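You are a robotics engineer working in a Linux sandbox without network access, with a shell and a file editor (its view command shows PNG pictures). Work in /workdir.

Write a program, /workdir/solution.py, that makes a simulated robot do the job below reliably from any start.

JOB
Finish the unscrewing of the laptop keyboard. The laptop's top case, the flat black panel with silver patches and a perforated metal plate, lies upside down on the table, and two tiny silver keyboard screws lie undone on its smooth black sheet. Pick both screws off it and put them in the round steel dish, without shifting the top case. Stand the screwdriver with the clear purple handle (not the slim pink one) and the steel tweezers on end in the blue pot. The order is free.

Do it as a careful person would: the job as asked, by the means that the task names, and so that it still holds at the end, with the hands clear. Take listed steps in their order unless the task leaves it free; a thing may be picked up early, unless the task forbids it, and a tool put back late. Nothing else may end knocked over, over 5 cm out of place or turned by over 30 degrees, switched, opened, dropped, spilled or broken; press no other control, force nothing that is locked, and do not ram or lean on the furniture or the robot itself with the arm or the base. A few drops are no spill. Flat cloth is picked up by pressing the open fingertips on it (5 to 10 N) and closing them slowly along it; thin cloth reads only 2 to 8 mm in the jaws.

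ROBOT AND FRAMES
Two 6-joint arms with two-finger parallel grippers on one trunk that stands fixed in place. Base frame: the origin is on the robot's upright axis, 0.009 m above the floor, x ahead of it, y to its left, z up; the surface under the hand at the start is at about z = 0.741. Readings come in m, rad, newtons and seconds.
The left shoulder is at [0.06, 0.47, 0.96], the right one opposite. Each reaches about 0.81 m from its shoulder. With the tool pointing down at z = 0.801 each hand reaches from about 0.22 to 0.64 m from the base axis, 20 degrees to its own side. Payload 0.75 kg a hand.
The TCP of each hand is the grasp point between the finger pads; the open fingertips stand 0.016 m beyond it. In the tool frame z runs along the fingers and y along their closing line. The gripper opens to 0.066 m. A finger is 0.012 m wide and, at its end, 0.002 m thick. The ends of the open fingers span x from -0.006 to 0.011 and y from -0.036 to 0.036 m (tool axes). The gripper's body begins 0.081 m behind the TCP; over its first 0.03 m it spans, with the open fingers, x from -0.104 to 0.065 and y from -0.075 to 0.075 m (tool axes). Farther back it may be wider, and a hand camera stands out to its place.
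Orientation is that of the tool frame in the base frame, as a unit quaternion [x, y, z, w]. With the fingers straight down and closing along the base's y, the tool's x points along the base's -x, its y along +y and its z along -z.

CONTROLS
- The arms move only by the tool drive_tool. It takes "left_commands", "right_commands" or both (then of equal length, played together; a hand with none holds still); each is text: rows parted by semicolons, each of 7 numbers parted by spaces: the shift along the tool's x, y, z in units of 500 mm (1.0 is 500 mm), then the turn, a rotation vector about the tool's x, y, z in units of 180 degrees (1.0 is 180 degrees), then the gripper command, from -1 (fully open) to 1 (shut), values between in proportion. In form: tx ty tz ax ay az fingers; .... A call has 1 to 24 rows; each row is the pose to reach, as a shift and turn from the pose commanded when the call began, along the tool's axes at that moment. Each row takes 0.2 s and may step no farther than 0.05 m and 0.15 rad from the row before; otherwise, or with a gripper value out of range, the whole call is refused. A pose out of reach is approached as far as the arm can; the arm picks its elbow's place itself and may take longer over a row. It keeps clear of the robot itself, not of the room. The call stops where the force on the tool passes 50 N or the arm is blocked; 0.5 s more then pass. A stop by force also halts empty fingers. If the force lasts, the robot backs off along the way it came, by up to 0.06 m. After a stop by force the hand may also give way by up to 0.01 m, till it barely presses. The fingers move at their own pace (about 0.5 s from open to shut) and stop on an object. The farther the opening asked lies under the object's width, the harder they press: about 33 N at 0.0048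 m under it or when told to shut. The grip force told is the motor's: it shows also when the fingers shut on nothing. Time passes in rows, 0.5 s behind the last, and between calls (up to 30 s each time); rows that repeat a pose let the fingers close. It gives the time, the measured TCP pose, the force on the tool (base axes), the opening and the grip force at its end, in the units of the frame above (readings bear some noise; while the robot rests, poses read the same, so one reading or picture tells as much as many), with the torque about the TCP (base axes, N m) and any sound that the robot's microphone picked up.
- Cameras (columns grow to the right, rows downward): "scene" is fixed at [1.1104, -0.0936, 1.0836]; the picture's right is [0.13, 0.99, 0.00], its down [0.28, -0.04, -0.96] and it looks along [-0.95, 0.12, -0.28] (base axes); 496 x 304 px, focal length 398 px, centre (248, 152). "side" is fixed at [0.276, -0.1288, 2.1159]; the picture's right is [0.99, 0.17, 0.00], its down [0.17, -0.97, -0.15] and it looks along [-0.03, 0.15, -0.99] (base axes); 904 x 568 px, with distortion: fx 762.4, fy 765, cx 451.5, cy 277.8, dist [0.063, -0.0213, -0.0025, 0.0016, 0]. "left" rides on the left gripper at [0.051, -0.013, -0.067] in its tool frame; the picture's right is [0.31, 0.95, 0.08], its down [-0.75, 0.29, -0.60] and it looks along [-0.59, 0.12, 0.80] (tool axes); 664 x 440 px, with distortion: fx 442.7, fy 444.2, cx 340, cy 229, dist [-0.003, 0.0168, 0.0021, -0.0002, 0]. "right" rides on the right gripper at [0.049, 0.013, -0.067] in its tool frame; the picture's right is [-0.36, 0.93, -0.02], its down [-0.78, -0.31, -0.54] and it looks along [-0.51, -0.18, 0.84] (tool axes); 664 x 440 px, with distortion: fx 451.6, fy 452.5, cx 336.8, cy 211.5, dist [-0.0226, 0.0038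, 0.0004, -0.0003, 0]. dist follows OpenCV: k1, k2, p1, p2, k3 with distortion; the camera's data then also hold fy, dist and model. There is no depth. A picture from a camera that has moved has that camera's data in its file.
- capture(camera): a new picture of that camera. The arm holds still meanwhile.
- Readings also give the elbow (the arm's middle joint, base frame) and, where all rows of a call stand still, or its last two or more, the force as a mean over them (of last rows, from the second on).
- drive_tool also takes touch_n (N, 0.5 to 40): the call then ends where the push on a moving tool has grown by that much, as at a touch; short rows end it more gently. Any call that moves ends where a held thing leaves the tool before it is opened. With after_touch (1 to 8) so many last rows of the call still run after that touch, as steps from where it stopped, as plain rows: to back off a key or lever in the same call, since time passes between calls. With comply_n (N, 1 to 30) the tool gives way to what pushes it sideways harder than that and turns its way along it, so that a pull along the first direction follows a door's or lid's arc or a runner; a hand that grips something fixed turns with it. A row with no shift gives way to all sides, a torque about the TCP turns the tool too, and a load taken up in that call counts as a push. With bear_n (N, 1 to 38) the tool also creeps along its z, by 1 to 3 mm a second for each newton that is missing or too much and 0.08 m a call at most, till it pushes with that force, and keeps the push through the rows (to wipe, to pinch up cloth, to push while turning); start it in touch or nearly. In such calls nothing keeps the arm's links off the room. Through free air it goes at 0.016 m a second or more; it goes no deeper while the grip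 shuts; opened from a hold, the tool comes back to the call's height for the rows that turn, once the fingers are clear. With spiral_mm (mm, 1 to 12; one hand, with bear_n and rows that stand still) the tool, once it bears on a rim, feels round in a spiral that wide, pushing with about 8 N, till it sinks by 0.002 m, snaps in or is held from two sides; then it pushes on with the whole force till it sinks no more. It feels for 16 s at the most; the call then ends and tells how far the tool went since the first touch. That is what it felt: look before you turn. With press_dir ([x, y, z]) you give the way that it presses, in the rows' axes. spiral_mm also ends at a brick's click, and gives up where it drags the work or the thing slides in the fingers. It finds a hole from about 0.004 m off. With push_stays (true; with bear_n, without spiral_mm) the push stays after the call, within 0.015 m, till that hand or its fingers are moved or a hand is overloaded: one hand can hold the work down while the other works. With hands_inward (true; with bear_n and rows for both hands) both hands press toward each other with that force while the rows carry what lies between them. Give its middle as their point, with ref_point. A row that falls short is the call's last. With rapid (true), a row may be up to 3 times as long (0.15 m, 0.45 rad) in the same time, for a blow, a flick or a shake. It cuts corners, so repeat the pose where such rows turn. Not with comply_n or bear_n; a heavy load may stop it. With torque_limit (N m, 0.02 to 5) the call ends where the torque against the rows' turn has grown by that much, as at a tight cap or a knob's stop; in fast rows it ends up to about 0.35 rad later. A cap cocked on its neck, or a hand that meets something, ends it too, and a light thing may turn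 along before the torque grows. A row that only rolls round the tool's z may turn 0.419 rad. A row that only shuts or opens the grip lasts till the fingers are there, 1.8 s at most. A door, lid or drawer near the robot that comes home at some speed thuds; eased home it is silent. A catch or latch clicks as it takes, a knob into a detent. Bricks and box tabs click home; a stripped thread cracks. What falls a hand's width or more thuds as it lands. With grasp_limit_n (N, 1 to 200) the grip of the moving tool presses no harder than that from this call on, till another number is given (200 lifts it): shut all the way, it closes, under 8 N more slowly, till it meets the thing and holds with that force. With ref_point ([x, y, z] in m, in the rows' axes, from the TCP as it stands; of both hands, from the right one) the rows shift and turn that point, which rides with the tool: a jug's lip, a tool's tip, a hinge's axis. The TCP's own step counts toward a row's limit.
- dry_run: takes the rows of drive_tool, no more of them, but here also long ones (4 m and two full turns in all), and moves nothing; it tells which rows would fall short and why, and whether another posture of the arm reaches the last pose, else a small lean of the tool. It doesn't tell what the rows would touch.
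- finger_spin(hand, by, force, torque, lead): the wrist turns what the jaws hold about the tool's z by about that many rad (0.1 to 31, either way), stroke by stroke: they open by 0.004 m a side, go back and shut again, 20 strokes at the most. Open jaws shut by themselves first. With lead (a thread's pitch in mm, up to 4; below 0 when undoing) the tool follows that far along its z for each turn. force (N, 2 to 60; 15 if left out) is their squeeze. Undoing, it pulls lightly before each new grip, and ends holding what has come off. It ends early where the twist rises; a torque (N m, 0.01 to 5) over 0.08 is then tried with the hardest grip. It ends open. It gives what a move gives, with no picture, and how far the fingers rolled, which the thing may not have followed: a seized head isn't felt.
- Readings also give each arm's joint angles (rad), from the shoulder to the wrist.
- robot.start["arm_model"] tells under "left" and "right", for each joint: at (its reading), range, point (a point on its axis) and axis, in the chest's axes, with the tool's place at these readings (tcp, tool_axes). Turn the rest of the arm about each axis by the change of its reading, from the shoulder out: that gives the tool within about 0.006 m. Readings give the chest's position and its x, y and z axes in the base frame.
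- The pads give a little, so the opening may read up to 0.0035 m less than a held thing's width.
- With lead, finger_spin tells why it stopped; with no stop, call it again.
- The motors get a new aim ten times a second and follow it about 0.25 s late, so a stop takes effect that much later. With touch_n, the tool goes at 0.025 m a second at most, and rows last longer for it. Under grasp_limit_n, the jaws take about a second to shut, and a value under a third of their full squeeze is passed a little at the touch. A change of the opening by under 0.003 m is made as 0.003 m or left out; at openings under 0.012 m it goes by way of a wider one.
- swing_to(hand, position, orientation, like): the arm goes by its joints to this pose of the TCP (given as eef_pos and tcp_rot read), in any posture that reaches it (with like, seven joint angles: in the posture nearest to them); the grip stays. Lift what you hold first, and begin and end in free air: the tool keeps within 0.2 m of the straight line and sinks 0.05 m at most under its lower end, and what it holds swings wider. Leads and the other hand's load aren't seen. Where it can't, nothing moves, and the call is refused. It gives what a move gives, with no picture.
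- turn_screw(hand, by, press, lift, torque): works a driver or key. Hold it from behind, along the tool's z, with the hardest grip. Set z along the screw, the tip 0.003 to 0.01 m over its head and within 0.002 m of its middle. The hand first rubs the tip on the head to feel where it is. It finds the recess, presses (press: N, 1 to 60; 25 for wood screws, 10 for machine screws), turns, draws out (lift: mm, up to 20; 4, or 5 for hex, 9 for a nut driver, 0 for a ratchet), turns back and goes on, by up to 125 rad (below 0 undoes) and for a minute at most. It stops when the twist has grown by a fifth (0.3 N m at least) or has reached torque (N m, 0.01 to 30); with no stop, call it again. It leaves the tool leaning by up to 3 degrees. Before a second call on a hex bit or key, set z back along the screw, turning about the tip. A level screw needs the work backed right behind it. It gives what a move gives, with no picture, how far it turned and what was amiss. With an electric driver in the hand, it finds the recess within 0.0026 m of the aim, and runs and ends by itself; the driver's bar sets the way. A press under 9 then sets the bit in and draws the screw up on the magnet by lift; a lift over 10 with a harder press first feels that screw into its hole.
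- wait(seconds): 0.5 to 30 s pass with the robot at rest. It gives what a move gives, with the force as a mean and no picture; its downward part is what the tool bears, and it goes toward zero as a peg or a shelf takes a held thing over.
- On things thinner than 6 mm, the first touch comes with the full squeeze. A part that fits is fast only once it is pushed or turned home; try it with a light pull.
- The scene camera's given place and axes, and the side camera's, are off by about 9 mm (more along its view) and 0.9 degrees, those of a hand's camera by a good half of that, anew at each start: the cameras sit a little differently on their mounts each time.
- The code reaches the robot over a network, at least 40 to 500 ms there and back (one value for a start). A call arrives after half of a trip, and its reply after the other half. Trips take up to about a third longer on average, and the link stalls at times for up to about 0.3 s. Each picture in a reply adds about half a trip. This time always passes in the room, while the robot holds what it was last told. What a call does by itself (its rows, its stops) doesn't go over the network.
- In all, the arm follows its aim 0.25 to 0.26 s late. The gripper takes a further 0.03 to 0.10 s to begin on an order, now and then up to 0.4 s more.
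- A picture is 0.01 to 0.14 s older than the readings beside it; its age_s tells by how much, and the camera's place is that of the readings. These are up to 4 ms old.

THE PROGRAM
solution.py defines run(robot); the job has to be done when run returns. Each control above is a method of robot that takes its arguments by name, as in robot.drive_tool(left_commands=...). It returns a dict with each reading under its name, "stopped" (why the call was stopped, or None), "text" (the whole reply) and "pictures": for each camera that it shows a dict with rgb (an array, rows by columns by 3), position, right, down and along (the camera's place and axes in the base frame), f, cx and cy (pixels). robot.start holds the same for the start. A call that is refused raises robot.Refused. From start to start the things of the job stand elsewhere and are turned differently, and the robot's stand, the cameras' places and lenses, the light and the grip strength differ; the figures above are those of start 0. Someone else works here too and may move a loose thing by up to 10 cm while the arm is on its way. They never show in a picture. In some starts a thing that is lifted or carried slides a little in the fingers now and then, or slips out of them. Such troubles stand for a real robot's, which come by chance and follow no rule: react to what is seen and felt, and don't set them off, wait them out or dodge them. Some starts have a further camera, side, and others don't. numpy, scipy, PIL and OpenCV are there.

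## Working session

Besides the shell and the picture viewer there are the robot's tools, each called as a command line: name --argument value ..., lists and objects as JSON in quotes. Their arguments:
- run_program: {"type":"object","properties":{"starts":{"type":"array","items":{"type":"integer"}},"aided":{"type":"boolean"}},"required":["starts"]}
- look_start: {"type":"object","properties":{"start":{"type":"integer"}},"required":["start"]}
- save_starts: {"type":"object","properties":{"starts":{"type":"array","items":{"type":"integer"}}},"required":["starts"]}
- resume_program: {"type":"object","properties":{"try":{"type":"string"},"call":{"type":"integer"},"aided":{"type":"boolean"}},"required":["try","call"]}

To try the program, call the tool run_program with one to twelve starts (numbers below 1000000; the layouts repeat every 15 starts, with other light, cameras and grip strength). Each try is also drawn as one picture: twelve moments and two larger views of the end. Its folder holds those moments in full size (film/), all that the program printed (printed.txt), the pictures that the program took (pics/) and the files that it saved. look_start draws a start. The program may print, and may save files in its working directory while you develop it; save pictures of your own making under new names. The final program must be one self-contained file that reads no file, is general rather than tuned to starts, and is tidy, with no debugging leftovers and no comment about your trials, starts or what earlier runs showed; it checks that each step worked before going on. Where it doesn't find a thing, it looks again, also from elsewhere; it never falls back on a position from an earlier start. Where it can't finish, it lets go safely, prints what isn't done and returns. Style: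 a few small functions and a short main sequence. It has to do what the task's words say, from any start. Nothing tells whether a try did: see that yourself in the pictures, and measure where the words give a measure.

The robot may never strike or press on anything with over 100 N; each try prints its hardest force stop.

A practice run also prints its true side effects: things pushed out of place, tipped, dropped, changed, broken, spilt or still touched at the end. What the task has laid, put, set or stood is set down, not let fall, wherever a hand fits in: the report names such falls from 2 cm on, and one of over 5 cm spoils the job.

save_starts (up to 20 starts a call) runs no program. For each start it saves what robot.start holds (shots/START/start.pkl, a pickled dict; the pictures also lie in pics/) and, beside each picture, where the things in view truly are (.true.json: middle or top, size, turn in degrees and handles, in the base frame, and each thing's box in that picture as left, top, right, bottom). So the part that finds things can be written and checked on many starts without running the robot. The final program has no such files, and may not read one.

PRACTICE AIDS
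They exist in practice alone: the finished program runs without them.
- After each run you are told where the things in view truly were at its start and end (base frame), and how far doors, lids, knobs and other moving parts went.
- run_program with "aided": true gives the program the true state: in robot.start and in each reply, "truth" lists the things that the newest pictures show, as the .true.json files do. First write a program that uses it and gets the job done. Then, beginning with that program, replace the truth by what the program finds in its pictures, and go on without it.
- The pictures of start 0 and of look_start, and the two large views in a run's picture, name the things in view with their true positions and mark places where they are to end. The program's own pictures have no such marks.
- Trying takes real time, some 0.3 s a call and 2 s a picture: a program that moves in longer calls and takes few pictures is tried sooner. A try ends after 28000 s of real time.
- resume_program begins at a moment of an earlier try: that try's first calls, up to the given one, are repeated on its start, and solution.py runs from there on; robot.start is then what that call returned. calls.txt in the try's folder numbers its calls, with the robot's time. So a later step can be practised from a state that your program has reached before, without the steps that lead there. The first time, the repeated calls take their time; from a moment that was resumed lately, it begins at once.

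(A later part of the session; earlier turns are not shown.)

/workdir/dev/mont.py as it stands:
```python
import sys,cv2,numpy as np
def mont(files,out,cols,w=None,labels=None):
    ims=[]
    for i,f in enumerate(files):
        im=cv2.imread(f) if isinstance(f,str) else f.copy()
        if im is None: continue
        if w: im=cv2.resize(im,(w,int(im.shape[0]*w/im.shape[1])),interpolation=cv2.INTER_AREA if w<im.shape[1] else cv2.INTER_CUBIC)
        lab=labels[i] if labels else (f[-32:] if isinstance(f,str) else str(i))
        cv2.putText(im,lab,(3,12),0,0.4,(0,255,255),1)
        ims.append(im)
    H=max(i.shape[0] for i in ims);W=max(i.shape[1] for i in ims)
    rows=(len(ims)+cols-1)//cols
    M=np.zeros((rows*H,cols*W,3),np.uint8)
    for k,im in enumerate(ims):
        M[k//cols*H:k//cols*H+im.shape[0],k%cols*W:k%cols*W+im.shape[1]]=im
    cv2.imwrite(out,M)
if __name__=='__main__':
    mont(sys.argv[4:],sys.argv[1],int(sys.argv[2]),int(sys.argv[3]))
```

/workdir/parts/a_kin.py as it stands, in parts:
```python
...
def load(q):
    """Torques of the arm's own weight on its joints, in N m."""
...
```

```bash
cd /workdir && cat parts/g_tools.py parts/h_main.py dev/wrap.py dev/p.sh
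```

```text
# ---------------------------------------------------------------- the screwdriver and the tweezers

# Where each may be held, measured from its middle toward its point, and the cost of holding it there.
HOLDS = {TWEEZERS.name: {-0.042: 0, -0.052: 0.3, 0.036: 0.3, 0.046: 1}, SCREWDRIVER.name: {-0.042: 0, 0.048: 3}}


def grasps(bench, arm, kind):
    """The ways in which an arm can take a lying tool near one of its ends, each with its cost."""
    found = bench.things[kind.name]
    hold, pitch, roll, side = choices(list(HOLDS[kind.name]), np.radians(np.arange(-35, 41, 5)),
                                      np.radians(np.arange(-24, 25, 4)), [0, np.pi])
    in_hand = turn(X, roll) @ turn(Y, -pitch) @ turn(Z, side) @ DOWN
    rotation = turn(Z, found.angle + np.pi * (hold > 0)) @ in_hand
    tip = bench.at(found.centre) + np.outer(hold, level(found.angle)) + np.outer(0.005 * abs(pitch) + 0.012 * abs(roll), Z)
    room = bench.room(tip, rotation, BODY, bulky=0)
    cost = (strain(arm.solve(tip, rotation)) + pitch**2 + 10 * abs(roll) + [HOLDS[kind.name][h] for h in hold]
            + np.where(room > 0, ramp(room, 0.02, 0), np.inf))
    return [(cost[i], Grasp(tip[i], rotation[i], in_hand[i], kind.half_length + abs(hold[i])))
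            for i in np.argsort(cost)[:80] if cost[i] < np.inf]


def insertion(bench, arm, grasp):
    """The cost, the pose and the posture high above it, of the best way to stand a held tool on the pot's floor."""
    heading, lean, flip = choices(np.radians(np.arange(0, 360, 5)), [-0.3, -0.2, 0.2, 0.3], [1, -1])
    frame = turn(Z, heading) @ turn(Y, np.pi / 2 + lean)
    up, rotation = -frame[..., 0], frame @ grasp.in_hand
    tip = bench.at(bench.things[POT.name].centre, POT_FLOOR - 0.002) + grasp.hanging * up
    low, high = (arm.solve(tip + Z * rise, rotation, flip) for rise in (0, 0.12))
    room = np.min([bench.room(tip + Z * rise, rotation, np.vstack([BODY, FLANKS]), bulky=0) for rise in (0, 0.025, 0.05)], 0)
    cost = (strain(low) + strain(high) + 0.5 * np.nan_to_num(abs(high - low).max(1))**2 - abs(lean)
            + np.where(room > 0.004, 2 * ramp(room, 0.025, 0), np.inf) + 2 * ramp(bench.room(tip, rotation, BODY), 0.02, 0))
    best = np.argmin(cost)
    return cost[best], tip[best], rotation[best], high[best]


def best_grasp(bench, arms, kind):
    """The arm and grasp for a tool; one that cannot go on to the pot is the last resort."""
    options = [(cost + min(insertion(bench, arm, grasp)[0], 20), arm, grasp) for arm in arms for cost, grasp in grasps(bench, arm, kind)]
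    if not options:
        raise Failed(f"the {kind.name} is out of reach")
    cost, arm, grasp = min(options, key=lambda option: option[0])
    trace('plan', cost, arm.name, grasp.hanging, np.degrees(np.arcsin(grasp.in_hand[:2, 2])), grasp.in_hand[0, 0])
    return arm, grasp


def pass_on(bench, arm, kind):
    """Lay the held tool on a free spot from which the arm nearer to the pot can take it."""
    grasp, taker = arm.held, bench.nearest_arm(bench.things[POT.name].centre)
    spots = bench.cells[::5, ::5][bench.to_anything[::5, ::5] > 0.025]
    spots = spots[(apart(spots, arm.shoulder) < 0.72) & (apart(spots, taker.shoulder) < 0.78)]
    index, angle = choices(range(len(spots)), np.radians(np.arange(0, 360, 15)))
    tip, rotation = spots[index] * [1, 1, 0] + Z * grasp.tip[2], turn(Z, angle) @ grasp.in_hand
    free = np.min([bench.on_chart(bench.to_anything, tip + length * level(angle)) for length in np.arange(-0.02, 0.12, 0.02)], 0)
    taking = np.min([strain(taker.solve(tip + 0.08 * end * level(angle), turn(Z, angle + end * np.pi) @ turn(Y, -pitch) @ DOWN)) + pitch
                     for end in (0, 1) for pitch in (0, 0.25, 0.5)], 0)
    cost = strain(arm.solve(tip, rotation)) + 2 * taking + 2 * ramp(free, 0.05, 0.015) + apart(tip, grasp.tip)
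    best = cheapest(np.where((free > 0.015) & (bench.room(tip, rotation, BODY) > 0), cost, np.inf), "there is no free spot between the arms")
    trace('pass', tip[best], np.degrees(angle[best]), free[best], taking[best], cost[best])
    bench.approach(arm, tip[best], rotation[best], 0.035)
    arm.set_down(tip[best], rotation[best])
    bench.things[kind.name] = Found(tip[best] + (grasp.hanging - kind.half_length) * level(angle[best]), angle[best], 0.0)


def take_tool(bench, kind):
    arm, _ = best_grasp(bench, bench.arms, kind)
    if apart(bench.things[POT.name].centre, arm.shoulder) < 0.84:
        bench.locate(arm, POT)
    view = bench.locate(arm, kind)
    _, grasp = best_grasp(bench, [arm], kind)
    slant = (arm.shoulder - grasp.tip)[2] / apart(arm.shoulder, grasp.tip)
    arm.grip(2 * kind.half_width * (1 + 1.2 * slant) + 0.014)
    bench.approach(arm, grasp.tip, grasp.rotation, 0.018)
    before = bench.things[kind.name]
    now = find(kind, [view, arm.snap()], before.centre, 0.02)
    trace('again', now.score / before.score, (now.centre - before.centre) @ turn(Z, before.angle) * 1000, np.degrees(now.angle - before.angle), truly(kind))
    if now.score < 0.45 * before.score or (abs((now.centre - before.centre) @ turn(Z, before.angle)) > [0.012, 0.004, 1]).any():
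        raise Failed(f"the {kind.name} has been moved")
    bench.pick(arm, grasp, 25)
    return arm


def lower_into_pot(bench, arm):
    """Stand the held tool on the pot's floor and let go, unless the pot is seen to have been moved."""
    cost, tip, rotation, high = insertion(bench, arm, arm.held)
    if cost == np.inf:
        raise Failed("the pot is out of reach")
    bench.travel(arm, high)
    arm.check_hold()
    for rise in (0.1, 0.06, 0):
        arm.glide(tip + rise * Z, rotation, 0.006)
        if bench.disturbed(POT):
            arm.glide(*arm.pose(high))
            return False
    trace('down', rotation[2], (arm.pose()[0] - tip) * 1000, arm.width * 1000, truly(TWEEZERS), truly(SCREWDRIVER))
    leaning = -rotation @ arm.held.in_hand[0] * [1, 1, 0]
    arm.release()
    arm.glide(tip + 0.07 * Z - 0.02 * rotation[:, 2], rotation)
    bench.standing += [reach * leaning / np.linalg.norm(leaning) + height * Z for reach, height in ((0.04, 0.115), (0.052, 0.105))]
    return True


def stand_tool(bench, kind):
    """Stand a tool on end in the pot, passing it to the other arm if need be."""
    arm = take_tool(bench, kind)
    if insertion(bench, arm, arm.held)[0] == np.inf:
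        pass_on(bench, arm, kind)
        arm = take_tool(bench, kind)
    while not lower_into_pot(bench, arm):
        bench.locate(arm, POT)
    lying = find(kind, [bench.locate(arm, POT)], bench.at(bench.things[POT.name].centre), 0.2)
    trace('END', lying.score, truly(kind), truly(POT))
    if lying.score > kind.least and apart(lying.centre, bench.things[POT.name].centre) > POT.half_width:
        bench.things[kind.name] = lying
        raise Failed(f"the {kind.name} lies beside the pot")


# ---------------------------------------------------------------- the job

def let_go(bench, arm):
    """After a failed step: put back what is still held and get clear of the table."""
    if arm.held and arm.width > 0.0012:
        try:
            bench.approach(arm, arm.held.tip, arm.held.rotation, 0.035)
            arm.set_down(arm.held.tip, arm.held.rotation)
        except (Failed, bench.robot.Refused) as trouble:
            print(f"Could not put it back: {trouble}")
    if arm.opening == 0:
        arm.release()
    if arm.pose()[0][2] < bench.calibration.table + 0.05:
        arm.lift(0.06)


def attempt(bench, name, step, *details):
    """Try a step a few times, and tell whether it worked."""
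    for _ in range(5):
        try:
            step(bench, *details)
            return True
        except (Failed, bench.robot.Refused) as trouble:
            print(f"{name}: {trouble}")
            for arm in bench.arms:
                let_go(bench, arm)
            if isinstance(trouble, Lost):
                break
    return False


def run(robot):
    bench = Bench(robot)
    steps = [("first screw into the dish", move_screw, 1), ("second screw into the dish", move_screw, 2),
             ("tweezers into the pot", stand_tool, TWEEZERS), ("screwdriver into the pot", stand_tool, SCREWDRIVER)]
    for offset in (0, 14, 7):
        if steps and attempt(bench, "survey", Bench.survey, offset):
            steps = [step for step in steps if not attempt(bench, *step)]
    for arm in bench.arms:
        attempt(bench, "hands clear", Bench.park, arm)
    print("Not done: " + ", ".join(step[0] for step in steps) if steps else "Done.")


# ---- development wrapper ----
import pickle as _pickle, traceback as _tb, time as _time
np.set_printoptions(precision=4, suppress=True, linewidth=170)
def trace(*a): print('%.0f/%d' % (REC.t, len(REC.log) - 1), *[np.round(x, 2 if np.max(np.abs(x), initial=0) < 20 else 1) if isinstance(x, (np.ndarray, float, np.floating)) else x for x in a])
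def truly(kind):
    if kind == 'screw': return ' '.join('<%d %d %.1f t%s>' % (*np.multiply(t['centre'], 1000), t.get('tilt')) for t in REC.screws)
    t = REC.T.get({'top case': 'laptop top case', 'dish': 'steel screw dish', 'pot': 'blue tool pot', 'screwdriver': 'clear purple screwdriver', 'tweezers': 'steel tweezers'}[kind.name])
    return '<%d %d %d y%s t%s z%s>' % (*np.round(np.multiply(t['centre'], 1000)), t.get('yaw'), t.get('tilt'), t.get('foot_top_z')) if t else ''
def _light(x):
    if isinstance(x, View): return ('View', REC.ids[id(x.rgb)][0], x.arm.name, x.arm.bracket.copy(), {k: v for k, v in x.__dict__.items() if k in ('q', 'width', 'focal', 'middle', 'dist', 'mount', 'mount_axes', 'position', 'axes')})
    if isinstance(x, Kind): return ('Kind', x.name)
    if isinstance(x, (list, tuple)): return [_light(y) for y in x]
    return None if callable(x) else x
def _watch(name):
    f = globals()[name]
    def g(*a, **k):
        r = f(*a, **k); REC.seen.append((name, len(REC.log) - 1, _light(a), _light(r))); return r
    globals()[name] = g
for _n in ('specks', 'find', 'shifted', 'describe'):
    if _n in globals(): _watch(_n)
def note(name, *a): REC.seen.append((name, len(REC.log) - 1, _light(a), None))
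class _Rec:
    def __init__(s, robot):
        s._r = robot; s.start = robot.start; s.Refused = robot.Refused; s.log = []; s.seen = []; s.ids = {}; s.T = {}; s.screws = []; s.t = 0; s.keep('start', {}, robot.start)
    def keep(s, n, kw, r):
        c = dict(r); c['pictures'] = {k: dict(p, rgb=None) for k, p in r.get('pictures', {}).items()}
        for k, p in r.get('pictures', {}).items():
            c['pictures'][k]['png'] = cv2.imencode('.png', p['rgb'])[1].tobytes(); s.ids[id(p['rgb'])] = len(s.log), p['rgb']
        s.log.append((n, kw, c)); s.t = r.get('t', s.t)
        for t in r.get('truth', []): s.T[t['name']] = t
        s.screws = [t for t in r.get('truth', []) if t['name'] == 'keyboard screw'] or s.screws
    def __getattr__(s, n):
        def f(**kw):
            try: r = getattr(s._r, n)(**kw)
            except s.Refused as e:
                print('REFUSED', n, str(e)[:300]); raise
            s.keep(n, kw, r)
            if r.get('stopped'): print('STOPPED', len(s.log) - 1, r['stopped'])
            return r
        return f
_run = run
def run(robot):
    global REC
    REC = _Rec(robot); t0 = _time.time()
    try: _run(REC)
    except Exception: print(_tb.format_exc())
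    finally:
        _pickle.dump(REC.log, open('log.pkl', 'wb')); _pickle.dump(REC.seen, open('seen.pkl', 'wb'))
    trace('real time', _time.time() - t0, 'cpu', _time.process_time())
    print(' \n' * 1500)
#!/bin/bash
# p.sh RUNGLOB [grep pattern]
for r in /workdir/runs/$1*; do echo "== $(basename $r)"; grep -v '^ *$' $r/printed.txt | grep -E "${2:-.}" | cut -c1-200; done
```

```bash
cd /workdir && dev/p.sh 014_start68 ; dev/p.sh 014_start75 | sed -n '20,120p'; ls dev; df -h . | tail -1; du -sh runs
```

```text
== 014_start68
68/65 survey 19 ('top', 0.26) ('dis', 0.79) ('pot', 0.27) ('scr', 0.37) ('twe', 0.41)
91/68 locate dish [268.9  17.2 734.5] 0.0 0.81 <265 20 752 y-94.0 t0 z[0.741, 0.763]>
91/68 specks [0, -1, 0] [] 0.0
94/71 locate dish [268.9  17.2 734.5] 0.0 0.77 <265 20 752 y-94.0 t0 z[0.741, 0.763]>
94/71 specks [0, -1, 0] [] 0.0
98/74 case [ 296.3 -254.4  736.5] 259.5 0.29 <294 -251 745 y-100.0 t0 z[0.741, 0.749]>
103/77 case [ 297.5 -253.2  737.8] 260.0 0.31 <294 -251 745 y-100.0 t0 z[0.741, 0.749]>
107/80 case [ 296.3 -253.2  738.8] 259.5 0.44 <294 -251 745 y-100.0 t0 z[0.741, 0.749]>
107/80 specks [1, 0, 0] [0.73 0.56] 0.0
118/85 line_up 1 [-0.47 -0.79 -0.04]
118/86 specks [1, 0, 0] [0.65] -0.0
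118/86 hover [array([-1.9485, -0.9102,  0.    ])] <252 -154 748.0 t0> <233 -207 748.0 t0>
120/89 line_up 3 [ 0.52 -0.86 -0.02]
134/105 touch [ 0.  -1.3 -1.2 -1.8 -0.7 -0.3 -1.3 -0.6 -1.1 -1.5 -0.6 -1.6 -0.7  0.  -0.1  0. ] 11.78
134/106 eased 0.0
134/106 at [-1.25  2.29 -1.81]
137/107 width 3.9
146/113 line_up 1 [-0.23 -0.91 -0.05]
146/114 disturbed dish 1 871 1637 <265 20 752 y-94.0 t0 z[0.741, 0.763]>
148/115 line_up 0 [-0.54 -0.26 -0.01]
156/124 touch [-1.1 -3.9 -1.3 -0.9 -1.3 -1.4  0.   0.   0. ] 15.88
157/125 eased 0.1
166/131 locate dish [268.4  15.7 739.8] 0.0 0.81 <264 17 752 y-94.0 t0 z[0.741, 0.763]>
166/131 specks [0, -1, 0] [0.25] 0.0
166/131 END <252 -154 748.0 t0> <260 7 746.0 t0> <264 17 752 y-94.0 t0 z[0.741, 0.763]>
166/131 plan 0.63 right 0.11 [-5.  0.] 1.0
171/134 locate pot [445.9  22.7 740. ] 0.0 0.71 <442 26 783 y88.0 t0 z[0.741, 0.826]>
175/137 locate tweezers [ 479.4 -159.8  739.8] 279.0 0.76 <476 -157 741 y-81.0 t0 z[0.741, 0.742]>
175/137 plan 0.63 right 0.11 [-5.  0.] 1.0
189/144 line_up 2 [0.47 0.54 0.05]
189/145 again 0.64 [-1.48  0.23  0.  ] 0.0 <476 -157 741 y-81.0 t0 z[0.741, 0.742]>
200/158 touch [ 0.  -2.6 -1.4 -2.1  0.  -2.  -3.5 -0.2 -2.2 -3.4  0.  -0.1  0. ] 15.28
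201/159 eased 0.0
201/159 at [-0.33 -0.56 -1.9 ]
204/160 width 7.6
215/168 disturbed pot 0 1014 1046 <442 26 783 y88.0 t0 z[0.741, 0.826]>
217/170 disturbed pot 0 1014 1046 <442 26 783 y88.0 t0 z[0.741, 0.826]>
220/172 disturbed pot 7 1014 1046 <442 26 783 y88.0 t0 z[0.741, 0.826]>
220/172 down [-0.98  0.   -0.21] [-0.39  1.66  5.45] 7.6 <453 41 805 y-128.0 t73 z[0.745, 0.864]> <426 147 746 y-50.0 t2 z[0.737, 0.755]>
233/179 locate pot [445.9  23.2 740.2] 0.0 0.67 <442 26 783 y88.0 t0 z[0.741, 0.826]>
233/179 END 0.11 <446 30 794 y-120.0 t94 z[0.743, 0.846]> <442 26 783 y88.0 t0 z[0.741, 0.826]>
233/179 plan 0.79 left 0.11 [20.  0.] 0.94
244/185 locate pot [444.9  23.2 740.8] 0.0 0.77 <442 26 783 y88.0 t0 z[0.741, 0.826]>
250/190 locate screwdriver [430.7 145.9 740.8] 309.5 0.49 <426 147 746 y-50.0 t2 z[0.737, 0.755]>
250/190 plan 0.79 left 0.11 [20.  0.] 0.94
263/196 line_up 1 [ 0.06  0.63 -0.14]
263/197 again 0.84 [ 0.07 -0.74  0.  ] 0.5 <426 147 746 y-50.0 t2 z[0.737, 0.755]>
275/210 touch [-1.8 -1.3 -1.7 -1.6 -1.5 -2.7 -0.8 -0.6 -2.1 -1.3 -0.5  0.   0. ] 9.03
276/211 eased 0.0
276/211 at [1.01 0.5  0.08]
279/212 width 9.5
REFUSED swing_to it found no way there; nothing moved
291/216 rows [-0.76  0.24  2.07 -0.11 -0.28 -1.34] [-0.76  0.25  2.08 -0.11 -0.29 -1.33]
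298/221 disturbed pot 0 1001 1037 <442 26 783 y88.0 t0 z[0.741, 0.826]>
300/223 disturbed pot 0 1001 1037 <442 26 783 y88.0 t0 z[0.741, 0.826]>
303/225 disturbed pot 188 1001 1037 <453 37 783 y86.0 t0 z[0.741, 0.826]>
313/231 locate pot [458.4  32.7 741. ] 0.0 0.16 <453 37 783 y86.0 t0 z[0.741, 0.826]>
323/237 disturbed pot 0 840 1057 <453 37 783 y86.0 t0 z[0.741, 0.826]>
325/239 disturbed pot 4 840 1057 <454 38 783 y86.0 t0 z[0.741, 0.826]>
328/241 disturbed pot 55 836 1057 <461 36 783 y88.0 t0 z[0.741, 0.826]>
328/241 down [-1.    0.   -0.05] [ 2.18 -3.45  9.61] 9.5 <458 50 797 y-138.0 t107 z[0.745, 0.85]> <440 51 809 y-50.0 t108 z[0.743, 0.875]>
345/251 locate pot [464.4  33.7 740.9] 0.0 0.78 <461 36 783 y88.0 t0 z[0.741, 0.826]>
345/251 END 0.03 <455 41 798 y-35.0 t126 z[0.74, 0.857]> <461 36 783 y88.0 t0 z[0.741, 0.826]>
Done.
351/253 real time 483.4 cpu 49.8
182/137 disturbed dish 49 1592 2440 <303 100 752 y-54.0 t0 z[0.741, 0.764]>
185/139 line_up 1 [0.18 0.84 0.09]
191/146 touch [-2.4 -1.7 -2.2 -3.2 -0.4 -0.1  0. ] 5.47
192/147 eased 1.5
199/156 touch [-0.2 -1.1 -0.2  3.5 -0.8 -2.7  0.  -0.3  0. ] 4.52
208/162 locate dish [298.   97.7 739.4] 0.0 0.88 <299 99 752 y-55.0 t0 z[0.741, 0.764]>
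208/162 specks [0, -1, 0] [0.65] 0.0
208/162 END <300 81 746.0 t61> <299 99 752 y-55.0 t0 z[0.741, 0.764]>
208/162 plan 0.53 right 0.11 [25.  0.] 0.91
215/165 locate pot [479.5 102.7 739.2] 0.0 0.61 <480 105 784 y-110.0 t0 z[0.741, 0.826]>
219/168 locate tweezers [ 521.  -176.3  739.1] 356.5 0.7 <521 -175 742 y-3.0 t0 z[0.741, 0.742]>
219/168 plan 0.53 right 0.11 [25.  0.] 0.91
235/176 line_up 2 [-0.15  0.1  -0.01]
235/177 again 0.86 [-0.5  -0.03  0.  ] -0.5 <521 -175 742 y-3.0 t0 z[0.741, 0.742]>
247/190 touch [-0.8 -1.9 -0.7 -4.  -0.9 -0.8 -3.2 -1.6 -1.1 -0.9 -0.1 -0.1  0. ] 8.94
248/191 eased 0.2
248/191 at [ 0.61 -0.54 -0.58]
250/192 width 7.4
REFUSED swing_to it found no way there; nothing moved
263/196 rows [ 0.94  0.73  0.82  0.02  0.57 -0.03] [ 0.94  0.75  0.8   0.02  0.57 -0.02]
267/200 disturbed pot 0 1653 1684 <480 105 784 y-110.0 t0 z[0.741, 0.826]>
269/202 disturbed pot 0 1653 1684 <480 105 784 y-110.0 t0 z[0.741, 0.826]>
273/204 disturbed pot 8 1653 1684 <480 105 784 y-110.0 t0 z[0.741, 0.826]>
273/204 down [-0.8   0.   -0.59] [ 0.57 -1.65  1.69] 7.4 <489 115 807 y-126.0 t79 z[0.746, 0.869]> <244 242 746 y-50.0 t2 z[0.737, 0.755]>
285/210 locate pot [480.  103.2 739. ] 0.0 0.67 <480 105 784 y-110.0 t0 z[0.741, 0.826]>
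285/210 END 0.11 <485 109 794 y-128.0 t93 z[0.743, 0.846]> <480 105 784 y-110.0 t0 z[0.741, 0.826]>
285/210 plan 2.55 left 0.11 [-5.   -3.98] 1.0
298/216 locate pot [479.  104.7 739.5] 0.0 0.67 <480 105 784 y-110.0 t0 z[0.741, 0.826]>
302/219 locate screwdriver [242.6 241.8 739.5] 310.5 0.45 <244 242 746 y-50.0 t2 z[0.737, 0.755]>
302/219 plan 2.53 left 0.11 [-5.   -3.98] 1.0
324/233 line_up 7 [-1.63  2.12  0.06]
324/234 again 0.89 [-6.01  0.28  0.  ] -0.5 <244 242 746 y-50.0 t2 z[0.737, 0.755]>
328/237 touch [0. 0. 0.] 14.06
329/238 eased -0.1
329/238 at [ 14.77   0.83 -18.3 ]
332/239 width 0.0
screwdriver into the pot: the fingers are empty
335/241 plan 2.53 left 0.11 [-5.   -3.98] 1.0
345/247 locate pot [480.  103.7 739.5] 0.0 0.73 <480 105 784 y-110.0 t0 z[0.741, 0.826]>
350/250 locate screwdriver [242.6 242.3 739.5] 310.5 0.42 <244 242 746 y-50.0 t2 z[0.737, 0.755]>
350/250 plan 2.53 left 0.11 [-5.   -3.98] 1.0
371/264 line_up 7 [-1.17  1.89  0.06]
371/265 again 0.94 [-8.98  0.04  0.  ] 0.0 <244 242 746 y-50.0 t2 z[0.737, 0.755]>
381/275 touch [ 0.1 -0.8 -1.1 -1.1  0.   0.  -1.3 -0.1  0.   0. ] 14.04
382/276 eased 1.6
386/281 touch [0.8 0.  0.  0.  0.1] 6.67
386/281 at [ 13.48  -0.37 -14.61]
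389/282 width 0.0
screwdriver into the pot: the fingers are empty
393/284 plan 2.53 left 0.11 [-5.   -3.98] 1.0
402/290 locate pot [480.  103.7 739.3] 0.0 0.74 <480 105 784 y-110.0 t0 z[0.741, 0.826]>
408/293 locate screwdriver [242.1 242.8 739.3] 310.5 0.41 <244 242 746 y-50.0 t2 z[0.737, 0.755]>
408/293 plan 2.54 left 0.11 [-5.   -3.98] 1.0
423/300 line_up 1 [-0.64  0.74  0.02]
423/301 again 0.97 [-8.24  0.1   0.  ] 0.0 <244 242 746 y-50.0 t2 z[0.737, 0.755]>
435/315 touch [-0.9 -1.1 -1.2 -1.  -0.9  0.   0.  -0.9  0.  -0.9 -0.9  0.   0.   0. ] 18.69
436/316 eased 0.2
436/316 at [ 10.11  -0.99 -10.27]
439/317 width 0.0
screwdriver into the pot: the fingers are empty
443/319 plan 2.54 left 0.11 [-5.   -3.98] 1.0
453/325 locate pot [480.5 103.2 739.9] 0.0 0.68 <480 105 784 y-110.0 t0 z[0.741, 0.826]>
458/328 locate screwdriver [245.2 244.4 739.9] 309.5 0.38 <247 243 746 y-50.0 t30 z[0.735, 0.758]>
458/328 plan 2.51 left 0.11 [-5.   -3.98] 1.0
476/339 line_up 5 [-0.62  0.39  0.03]
476/340 again 1.0 [-7.09 -0.31  0.  ] 0.5 <247 243 746 y-50.0 t30 z[0.735, 0.758]>
489/354 touch [-0.3 -1.5 -0.1 -0.3 -1.4 -0.6 -1.  -0.3 -1.7 -0.5 -1.1  0.   0.  -0.6] 9.41
490/355 eased -0.1
490/355 at [ 3.3  -0.04 -6.5 ]
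STOPPED 356 stopped in row 2 (left hand): the held thing left the tool; the commanded pose is now the measured one
screwdriver into the pot: stopped in row 2 (left hand): the held thing left the tool; the commanded pose is now the measured one
496/358 plan 2.51 left 0.11 [-5.   -3.98] 1.0
506/364 locate pot [480.  103.7 739.8] 0.0 0.76 <480 105 784 y-110.0 t0 z[0.741, 0.826]>
511/367 locate screwdriver [245.2 243.4 739.8] 309.5 0.38 <247 243 746 y-51.0 t30 z[0.735, 0.758]>
511/367 plan 2.51 left 0.11 [-5.   -3.98] 1.0
528/376 line_up 3 [ 0.34 -0.42 -0.02]
528/377 again 0.96 [-7.49  0.03  0.  ] 0.0 <247 243 746 y-51.0 t30 z[0.735, 0.758]>
544/395 touch [-0.1 -1.1 -1.8 -0.9 -0.2 -1.6  0.  -1.8 -1.4 -0.3 -0.2 -2.4 -0.4 -1.2 -0.4 -0.2 -0.3  0. ] 7.02
545/396 eased -0.1
545/396 at [ 1.51 -1.77 -2.61]
548/397 width 9.7
REFUSED swing_to it found no way there; nothing moved
562/401 rows [-0.76  0.12  2.19  0.03 -0.   -1.5 ] [-0.76  0.14  2.18  0.06 -0.01 -1.53]
REFUSED swing_to it found no way there; nothing moved
572/403 rows [-0.69  0.27  1.97  0.23 -0.56 -0.12] [-0.69  0.29  1.97  0.24 -0.56 -0.12]
576/407 disturbed pot 0 1653 1686 <480 105 784 y-110.0 t0 z[0.741, 0.826]>
579/409 disturbed pot 0 1653 1686 <480 105 784 y-110.0 t0 z[0.741, 0.826]>
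582/411 disturbed pot 9 1653 1686 <480 105 784 y-110.0 t0 z[0.741, 0.826]>
582/411 down [-0.98  0.02 -0.21] [ 2.4  -0.48  2.7 ] 9.7 <484 109 794 y-127.0 t92 z[0.743, 0.846]> <497 87 815 y128.0 t78 z[0.747, 0.883]>
595/418 locate pot [479.5 104.2 740.2] 0.0 0.65 <480 105 784 y-110.0 t0 z[0.741, 0.826]>
595/418 END 0.06 <489 100 799 y106.0 t76 z[0.74, 0.858]> <480 105 784 y-110.0 t0 z[0.741, 0.826]>
Done.
600/420 real time 777.8 cpu 95.2
004_start0_pnp.pkl
004_start1_pnp.pkl
004_start2_pnp.pkl
005_start28_c.pkl
005_start28_m.pkl
005_start6_c.pkl
005_start6_m.pkl
006_start40_c.pkl
006_start40_m.pkl
006_start41_c.pkl
006_start41_m.pkl
006_start42_c.pkl
006_start42_m.pkl
006_start44_c.pkl
006_start44_m.pkl
006_start45_c.pkl
006_start45_m.pkl
006_start46_c.pkl
006_start46_m.pkl
006_start47_c.pkl
006_start47_m.pkl
006_start48_c.pkl
006_start48_m.pkl
006_start49_c.pkl
006_start49_m.pkl
006_start50_c.pkl
006_start50_m.pkl
006_start52_c.pkl
006_start52_m.pkl
006_start53_c.pkl
006_start53_m.pkl
007_start0_c.pkl
007_start41_c.pkl
011_start6_c.pkl
ba.py
ba0.pkl
ba2.py
cal0.py
cal1.py
cam.py
case_tpl.png
col.py
col2.py
crops.py
ds.py
e1.py
e2.py
e3.py
ed.py
fing.py
fit.py
lag.py
lay.py
lib0.py
logs.py
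mont.py
mos.py
p.sh
pnp.py
replay.py
sum.py
t10.py
t11.py
t12.py
t13.py
t14.py
t15.py
t16.py
t2.py
t3.py
t4.py
t5.py
t6.py
t7.py
t8.py
t9.py
t_find.py
wrap.py
x1.py
x2.py
x3.py
x4.py
/dev/vda        252G  3.9G   78G   5% /
2.2G	runs
```

```bash
cd /workdir && dev/p.sh 014_start70 | sed -n '20,120p'; cat dev/logs.py dev/ds.py dev/t9.py dev/t4.py
```

```text
123/96 disturbed dish 16 307 657 <368 671 771 y59.0 t0 z[0.76, 0.782]>
126/99 line_up 2 [ 0.52 -0.17  0.01]
137/111 touch [-0.3 -1.5 -2.2 -1.4  0.  -1.3 -1.8 -0.2 -1.6  0.  -0.1  0. ] 11.47
138/112 eased -0.1
149/119 locate dish [371.7 675.4 759. ] 0.0 0.84 <368 671 771 y59.0 t0 z[0.76, 0.782]>
149/119 specks [0, -1, 0] [0.25] -0.0
149/119 END <457 561 767.0 t0> <378 664 765.0 t0> <368 671 771 y59.0 t0 z[0.76, 0.782]>
149/119 plan 3.57 left 0.11 [ 5.   15.94] 1.0
154/122 locate pot [418.2 832.4 758.8] 0.0 0.84 <417 827 802 y-92.0 t0 z[0.76, 0.845]>
158/125 locate tweezers [644.2 772.9 758.8] 124.0 0.66 <643 766 760 y124.0 t0 z[0.76, 0.761]>
158/125 plan 4.26 left 0.11 [  0. -20.] 1.0
172/130 line_up 0 [-0.21 -0.39 -0.13]
172/131 again 0.96 [0. 0. 0.] 0.0 <643 766 760 y124.0 t0 z[0.76, 0.761]>
186/145 touch [-3.6  0.1 -5.6 -0.2 -3.5 -0.4 -1.1 -7.3  0.   0.  -0.2  0.1 -0.1 -0.3] 10.02
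186/146 eased 0.2
186/146 at [-0.45  0.97  1.34]
189/147 width 0.0
tweezers into the pot: the fingers are empty
193/149 plan 4.26 left 0.11 [  0. -20.] 1.0
201/154 locate pot [418.7 831.9 758.7] 0.0 0.75 <417 827 802 y-92.0 t0 z[0.76, 0.845]>
204/157 locate tweezers [646.2 774.4 758.6] 126.5 0.65 <644 767 760 y126.0 t0 z[0.76, 0.761]>
204/157 plan 4.49 left 0.11 [ -5.   -19.92] 1.0
216/162 line_up 0 [-0.61  0.34 -0.18]
216/163 again 1.05 [1.4  0.21 0.  ] 0.0 <644 767 760 y126.0 t0 z[0.76, 0.761]>
227/175 touch [-5.9 -1.  -2.4 -4.5 -1.4 -2.6 -0.1 -1.3 -4.1  0.3 -0.1  0.1] 10.29
228/176 eased -0.2
228/176 at [-0.69  0.58  0.85]
230/177 width 0.0
tweezers into the pot: the fingers are empty
235/179 plan 4.49 left 0.11 [ -5.   -19.92] 1.0
242/184 locate pot [418.7 831.9 758.6] 0.0 0.68 <417 827 802 y-92.0 t0 z[0.76, 0.845]>
246/187 locate tweezers [646.7 775.4 758.6] 128.0 0.66 <645 768 760 y127.0 t0 z[0.76, 0.761]>
246/187 plan 4.57 left 0.11 [ -5.   -19.92] 1.0
257/192 line_up 0 [-0.73  0.54 -0.19]
257/193 again 1.04 [0.7  0.09 0.  ] -0.5 <645 768 760 y127.0 t0 z[0.76, 0.761]>
268/204 touch [-3.  -0.1 -1.3 -5.6 -2.6 -3.2 -4.8  0.2  0.  -0.2 -0.2] 6.79
269/205 eased 0.4
269/205 at [1.11 0.69 0.92]
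271/206 width 0.0
tweezers into the pot: the fingers are empty
275/208 plan 4.57 left 0.11 [ -5.   -19.92] 1.0
283/213 locate pot [418.7 831.4 758.6] 0.0 0.64 <417 827 802 y-92.0 t0 z[0.76, 0.845]>
287/216 locate tweezers [647.2 775.9 758.6] 130.0 0.7 <646 769 760 y130.0 t0 z[0.76, 0.761]>
287/216 plan 4.87 left 0.1 [ 0. 16.] 1.0
307/228 line_up 6 [0.3  0.9  0.22]
307/229 again 0.97 [-0.7  -0.06  0.  ] 0.0 <646 769 760 y130.0 t0 z[0.76, 0.761]>
318/241 touch [-2.8 -1.  -0.5  0.1 -3.5 -1.1 -5.   0.1 -2.9  0.   0.   0.1] 9.11
319/242 eased 5.6
326/250 touch [ 0.1 -3.3 -1.9  0.  -0.8  0.   0.1 -0.1] 5.44
326/250 at [0.44 1.78 1.34]
328/251 width 6.3
REFUSED swing_to it found no way there; nothing moved
343/256 rows [ 0.78  0.13  2.15 -0.17 -0.46 -0.  ] [ 0.79  0.11  2.16 -0.15 -0.46 -0.01]
347/260 disturbed pot 0 208 277 <417 827 802 y-92.0 t0 z[0.76, 0.845]>
350/262 disturbed pot 0 208 277 <417 827 802 y-92.0 t0 z[0.76, 0.845]>
353/264 disturbed pot 0 208 277 <417 827 802 y-92.0 t0 z[0.76, 0.845]>
353/264 down [-0.96 -0.08 -0.28] [0.9  0.01 2.85] 6.3 <428 846 824 y73.0 t73 z[0.764, 0.884]> <182 838 765 y-50.0 t2 z[0.756, 0.774]>
368/273 locate pot [416.2 830.9 758.4] 0.0 0.31 <417 826 802 y-92.0 t0 z[0.76, 0.845]>
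368/273 END 0.08 <421 834 812 y75.0 t50 z[0.764, 0.861]> <417 826 802 y-92.0 t0 z[0.76, 0.845]>
368/273 plan 0.67 left 0.11 [25.  0.] 0.91
374/276 locate pot [416.7 830.9 758.2] 0.0 0.32 <417 826 802 y-92.0 t0 z[0.76, 0.845]>
378/280 locate screwdriver [182.3 841.4 758.2] 310.5 0.5 <182 838 765 y-50.0 t2 z[0.756, 0.774]>
378/280 plan 0.67 left 0.11 [25.  0.] 0.91
392/287 line_up 2 [-0.01 -0.4   0.14]
392/288 again 0.96 [-0.74 -0.06  0.  ] 0.5 <182 838 765 y-50.0 t2 z[0.756, 0.774]>
408/305 touch [-0.5  0.  -1.4 -3.5 -0.9 -0.3 -1.2 -1.9 -3.2 -0.4 -0.2 -2.2 -1.2 -1.3  0.  -0.1  0. ] 11.01
409/306 eased -0.1
409/306 at [-1.12  0.59  0.5 ]
412/307 width 9.8
423/315 disturbed pot 0 212 278 <417 826 802 y-92.0 t0 z[0.76, 0.845]>
426/317 disturbed pot 0 212 278 <417 826 802 y-92.0 t0 z[0.76, 0.845]>
429/319 disturbed pot 0 212 278 <419 828 802 y-92.0 t0 z[0.76, 0.845]>
429/319 down [-0.97  0.   -0.23] [2.66 1.78 5.36] 9.5 <424 835 812 y74.0 t50 z[0.764, 0.86]> <407 818 829 y49.0 t104 z[0.762, 0.896]>
443/327 locate pot [420.2 833.4 758. ] 0.0 0.56 <419 828 802 y-92.0 t0 z[0.76, 0.845]>
443/327 END 0.07 <410 825 817 y52.0 t108 z[0.758, 0.876]> <419 828 802 y-92.0 t0 z[0.76, 0.845]>
Done.
449/329 real time 524.7 cpu 59.0
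import pickle,cv2,numpy as np
def load(run,pics=True):
    L=pickle.load(open(f'/workdir/runs/{run}/log.pkl','rb'));last=None
    for n,kw,r in L:
        if 't' in r: last=r
        r['last']=last
        for p in r.get('pictures',{}).values():
            if pics: p['rgb']=cv2.imdecode(np.frombuffer(p['png'],np.uint8),1)
            del p['png']
    return L
def truth(L):
    T={};S=[]
    for n,kw,r in L:
        for t in r.get('truth',[]):
            T.setdefault(t['name'],t)
            if t['name']=='keyboard screw' and all(np.linalg.norm(np.subtract(t['centre'],s))>.003 for s in S): S.append(t['centre'])
    return T,S
import sys,glob,os,time;sys.path.insert(0,'/workdir/dev')
import pickle,logs
from mont import mont
from types import SimpleNamespace as NS
for _f in sorted(glob.glob('/workdir/parts/*.py')): exec(compile(open(_f).read(),_f,'exec'))
np.set_printoptions(precision=2,suppress=True,linewidth=190)
cv2.setNumThreads(1)
def trace(*a): pass
def truly(k): return ''
class FakeArm:
    def __init__(s,n): s.name=n;m=-1 if n=='left' else 1;s.signs=np.array([m,1,1,m,1,m]);s.shoulder=np.array([.06,-.47*m,.96]);s.errors=np.zeros(18);s.bracket=np.zeros(3)
RUNS=[f.split('/')[-1] for f in sorted(glob.glob('/workdir/runs/00[56]_*'))]
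def dataset(run):
    L=logs.load(run);T,S=logs.truth(L);A={n:FakeArm(n) for n in('left','right')};V=[]
    for n,kw,r in L:
        if n=='capture' and kw['camera'] in A:
            h=kw['camera'];a=A[h];a.q=np.delete(r['last'][h+'_joint angles'],2)*a.signs;a.width=r['last'][h+'_width'];v=View(r['pictures'][h],a);v.aim=kw.get('aim') or (None if run<'007' or abs(a.q[1:]-SWEEP).max(1).min()<.07 else 'x');V+=[v]*(a.width>.06 and v.axes[2,2]<-.5).__bool__()
    f=f'/workdir/dev/{run}_c.pkl'
    if not os.path.exists(f):
        t=time.time()
        for a in A.values():
            W=[v for v in V if v.arm is a and not v.aim]
            if W: a.bracket=fit_bracket(W)
        C=Calibration(list(A.values()));z=T['blue tool pot']['foot_top_z'][0]
        for v in V:
            if not v.aim: C.add(v)
        C.solve();z0=C.table;g0=np.array([v.gaze(z) for v in C.views])
        for v in V:
            if v.aim: C.add(v)
        C.solve();print(run,len(V),'table err sweep %.1f all %.1f'%((z0-z)*1000,(C.table-z)*1000),'shift max %.1f'%(np.linalg.norm(g0-[v.gaze(z) for v in C.views[:len(g0)]],axis=1).max()*1000),round(time.time()-t))
        pickle.dump(([(a.errors,a.bracket) for a in A.values()],[(v.position,v.axes) for v in V],C.table),open(f,'wb'))
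    E,P,table=pickle.load(open(f,'rb'))
    for a,e in zip(A.values(),E): a.errors,a.bracket=e
    for v,p in zip(V,P): v.position,v.axes=p
    return V,T,S,table
if __name__=='__main__':
    for r in RUNS[int(sys.argv[1])::2]: dataset(r)
def seen(run,names=None):
    """Recorded calls of the perception functions: (name, call index, args, result), with Views rebuilt."""
    L=logs.load(run);K={k.name:k for k in (CASE,DISH,POT,SCREWDRIVER,TWEEZERS)}
    def heavy(x):
        if isinstance(x,tuple) and x[0]=='View':
            v=View.__new__(View);v.__dict__.update(x[4]);v.arm=FakeArm(x[2]);v.arm.bracket=x[3];v.index=x[1];v.rgb=list(L[x[1]][2]['pictures'].values())[0]['rgb'];v.truth=L[x[1]][2].get('truth',[]);return v
        if isinstance(x,tuple) and x[0]=='Kind': return K[x[1]]
        return [heavy(y) for y in x] if isinstance(x,list) else x
    return L,[(n,i,heavy(a),r) for n,i,a,r in pickle.load(open(f'/workdir/runs/{run}/seen.pkl','rb')) if not names or n in names]
NAMES={'top case':'laptop top case','dish':'steel screw dish','pot':'blue tool pot','screwdriver':'clear purple screwdriver','tweezers':'steel tweezers'}
def surveyed(run):
    """first survey of a run: views, truth at start, table"""
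    if run<'007':
        V,T,S,table=dataset(run);return [v for v in V if not v.aim],T,table
    L,S=seen(run,['find']);return S[0][2][1],logs.truth(L)[0],S[0][2][2][2]
ALL=RUNS+[f.split('/')[-2] for f in sorted(glob.glob('/workdir/runs/*/seen.pkl'))]
from ds import *
import re
ims=[];ims2=[]
for d in sorted(glob.glob('/workdir/runs/%s*'%sys.argv[1])):
    run=d.split('/')[-1];L,S=seen(run,['find'])
    ends=[int(m) for m in re.findall(r'/(\d+) END',open(d+'/printed.txt').read())]
    for n,i,a,r in S:
        if i in ends:
            k=a[0];v=a[1][0]
            (ims if k is POT else ims2).append(v.sample(grid(r[0]+Z*(RIM if k is POT else .004),*[.1 if k is POT else .05]*2,.001 if k is POT else .0005),v.rgb)[0][::-1,:,::-1])
mont(ims+ims2,'/workdir/v/m.png',8)
from ds import *
import json
def PREF(*a): return 0
def mk(S):
    st=pickle.load(open(f'/workdir/shots/{S}/start.pkl','rb'));T={}
    for f in glob.glob(f'/workdir/shots/{S}/pics/*.true.json'):
        J=json.load(open(f));T.update({t['name']:t for t in (J if isinstance(J,list) else J['things'])})
    B=Bench(NS(start=st));B.calibration.table=T['blue tool pot']['foot_top_z'][0]
    for n,k in {'laptop top case':CASE,'steel screw dish':DISH,'blue tool pot':POT,'clear purple screwdriver':SCREWDRIVER,'steel tweezers':TWEEZERS}.items():
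        if n in T: B.things[k.name]=Found(B.at(np.array(T[n]['centre'])),np.radians(T[n]['yaw']),1)
    return B
if __name__=='__main__':
  for S in list(range(15))+[28]:
    B=mk(S);o=[];B.cells=grid(np.zeros(3),.01,.01,CELL);B.to_bulky=B.to_anything=np.ones(B.cells.shape[:2])
    for k in (TWEEZERS,SCREWDRIVER):
        if k.name not in B.things: B.things[k.name]=mk(S+15).things[k.name]
        a,g=best_grasp(B,B.arms,k);c,tip,R,high=insertion(B,a,g)
        le=-R@g.in_hand[0]*[1,1,0]
        o.append('%5.2f %s p%3.0f r%3.0f h%.3f cam%2d lean %.2f to %4.0f room %2.0f q3 %.2f|'%(c,a.name[0],*np.degrees(np.arcsin(g.in_hand[:2,2])),g.hanging,np.sign(g.in_hand[0,0]),np.linalg.norm(le),np.degrees(np.arctan2(le[1],le[0])),1000*B.room(tip,R,np.vstack([BODY,FLANKS]),0),high[2]))
        B.standing+=[r*le/np.linalg.norm(le)+h*Z for r,h in((.04,.115),(.052,.105))]
    print('%2d'%S,*o,'pot r',[round(np.linalg.norm((B.things['pot'].centre-a.shoulder)[:2]).item(),2) for a in B.arms])
```

```bash
cd /workdir/dev && cat mont.py && cat > t17.py <<'E'
from ds import *
run=sys.argv[1];L=logs.load(run);ims=[]
for i in map(int,sys.argv[2:]):
    p=L[i][2]['pictures']['scene'];t=[t for t in L[i][2]['truth'] if t['name']=='blue tool pot'][0]
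    d=np.array(t['centre'])+Z*.05-p['position'];u,v=p['cx']+p['f']*d@p['right']/(d@p['along']),p['cy']+p['f']*d@p['down']/(d@p['along'])
    h=int(.16*p['f']/(d@p['along']))
    ims.append(cv2.resize(cv2.getRectSubPix(p['rgb'],(2*h,2*h),(u,v)),(480,480),interpolation=cv2.INTER_CUBIC)[...,::-1])
mont(ims,'/workdir/v/m.png',3)
E
python3 t17.py 014_start68 221 223 225 237 239 241
```

```text
import sys,cv2,numpy as np
def mont(files,out,cols,w=None,labels=None):
    ims=[]
    for i,f in enumerate(files):
        im=cv2.imread(f) if isinstance(f,str) else f.copy()
        if im is None: continue
        if w: im=cv2.resize(im,(w,int(im.shape[0]*w/im.shape[1])),interpolation=cv2.INTER_AREA if w<im.shape[1] else cv2.INTER_CUBIC)
        lab=labels[i] if labels else (f[-32:] if isinstance(f,str) else str(i))
        cv2.putText(im,lab,(3,12),0,0.4,(0,255,255),1)
        ims.append(im)
    H=max(i.shape[0] for i in ims);W=max(i.shape[1] for i in ims)
    rows=(len(ims)+cols-1)//cols
    M=np.zeros((rows*H,cols*W,3),np.uint8)
    for k,im in enumerate(ims):
        M[k//cols*H:k//cols*H+im.shape[0],k%cols*W:k%cols*W+im.shape[1]]=im
    cv2.imwrite(out,M)
if __name__=='__main__':
    mont(sys.argv[4:],sys.argv[1],int(sys.argv[2]),int(sys.argv[3]))
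```

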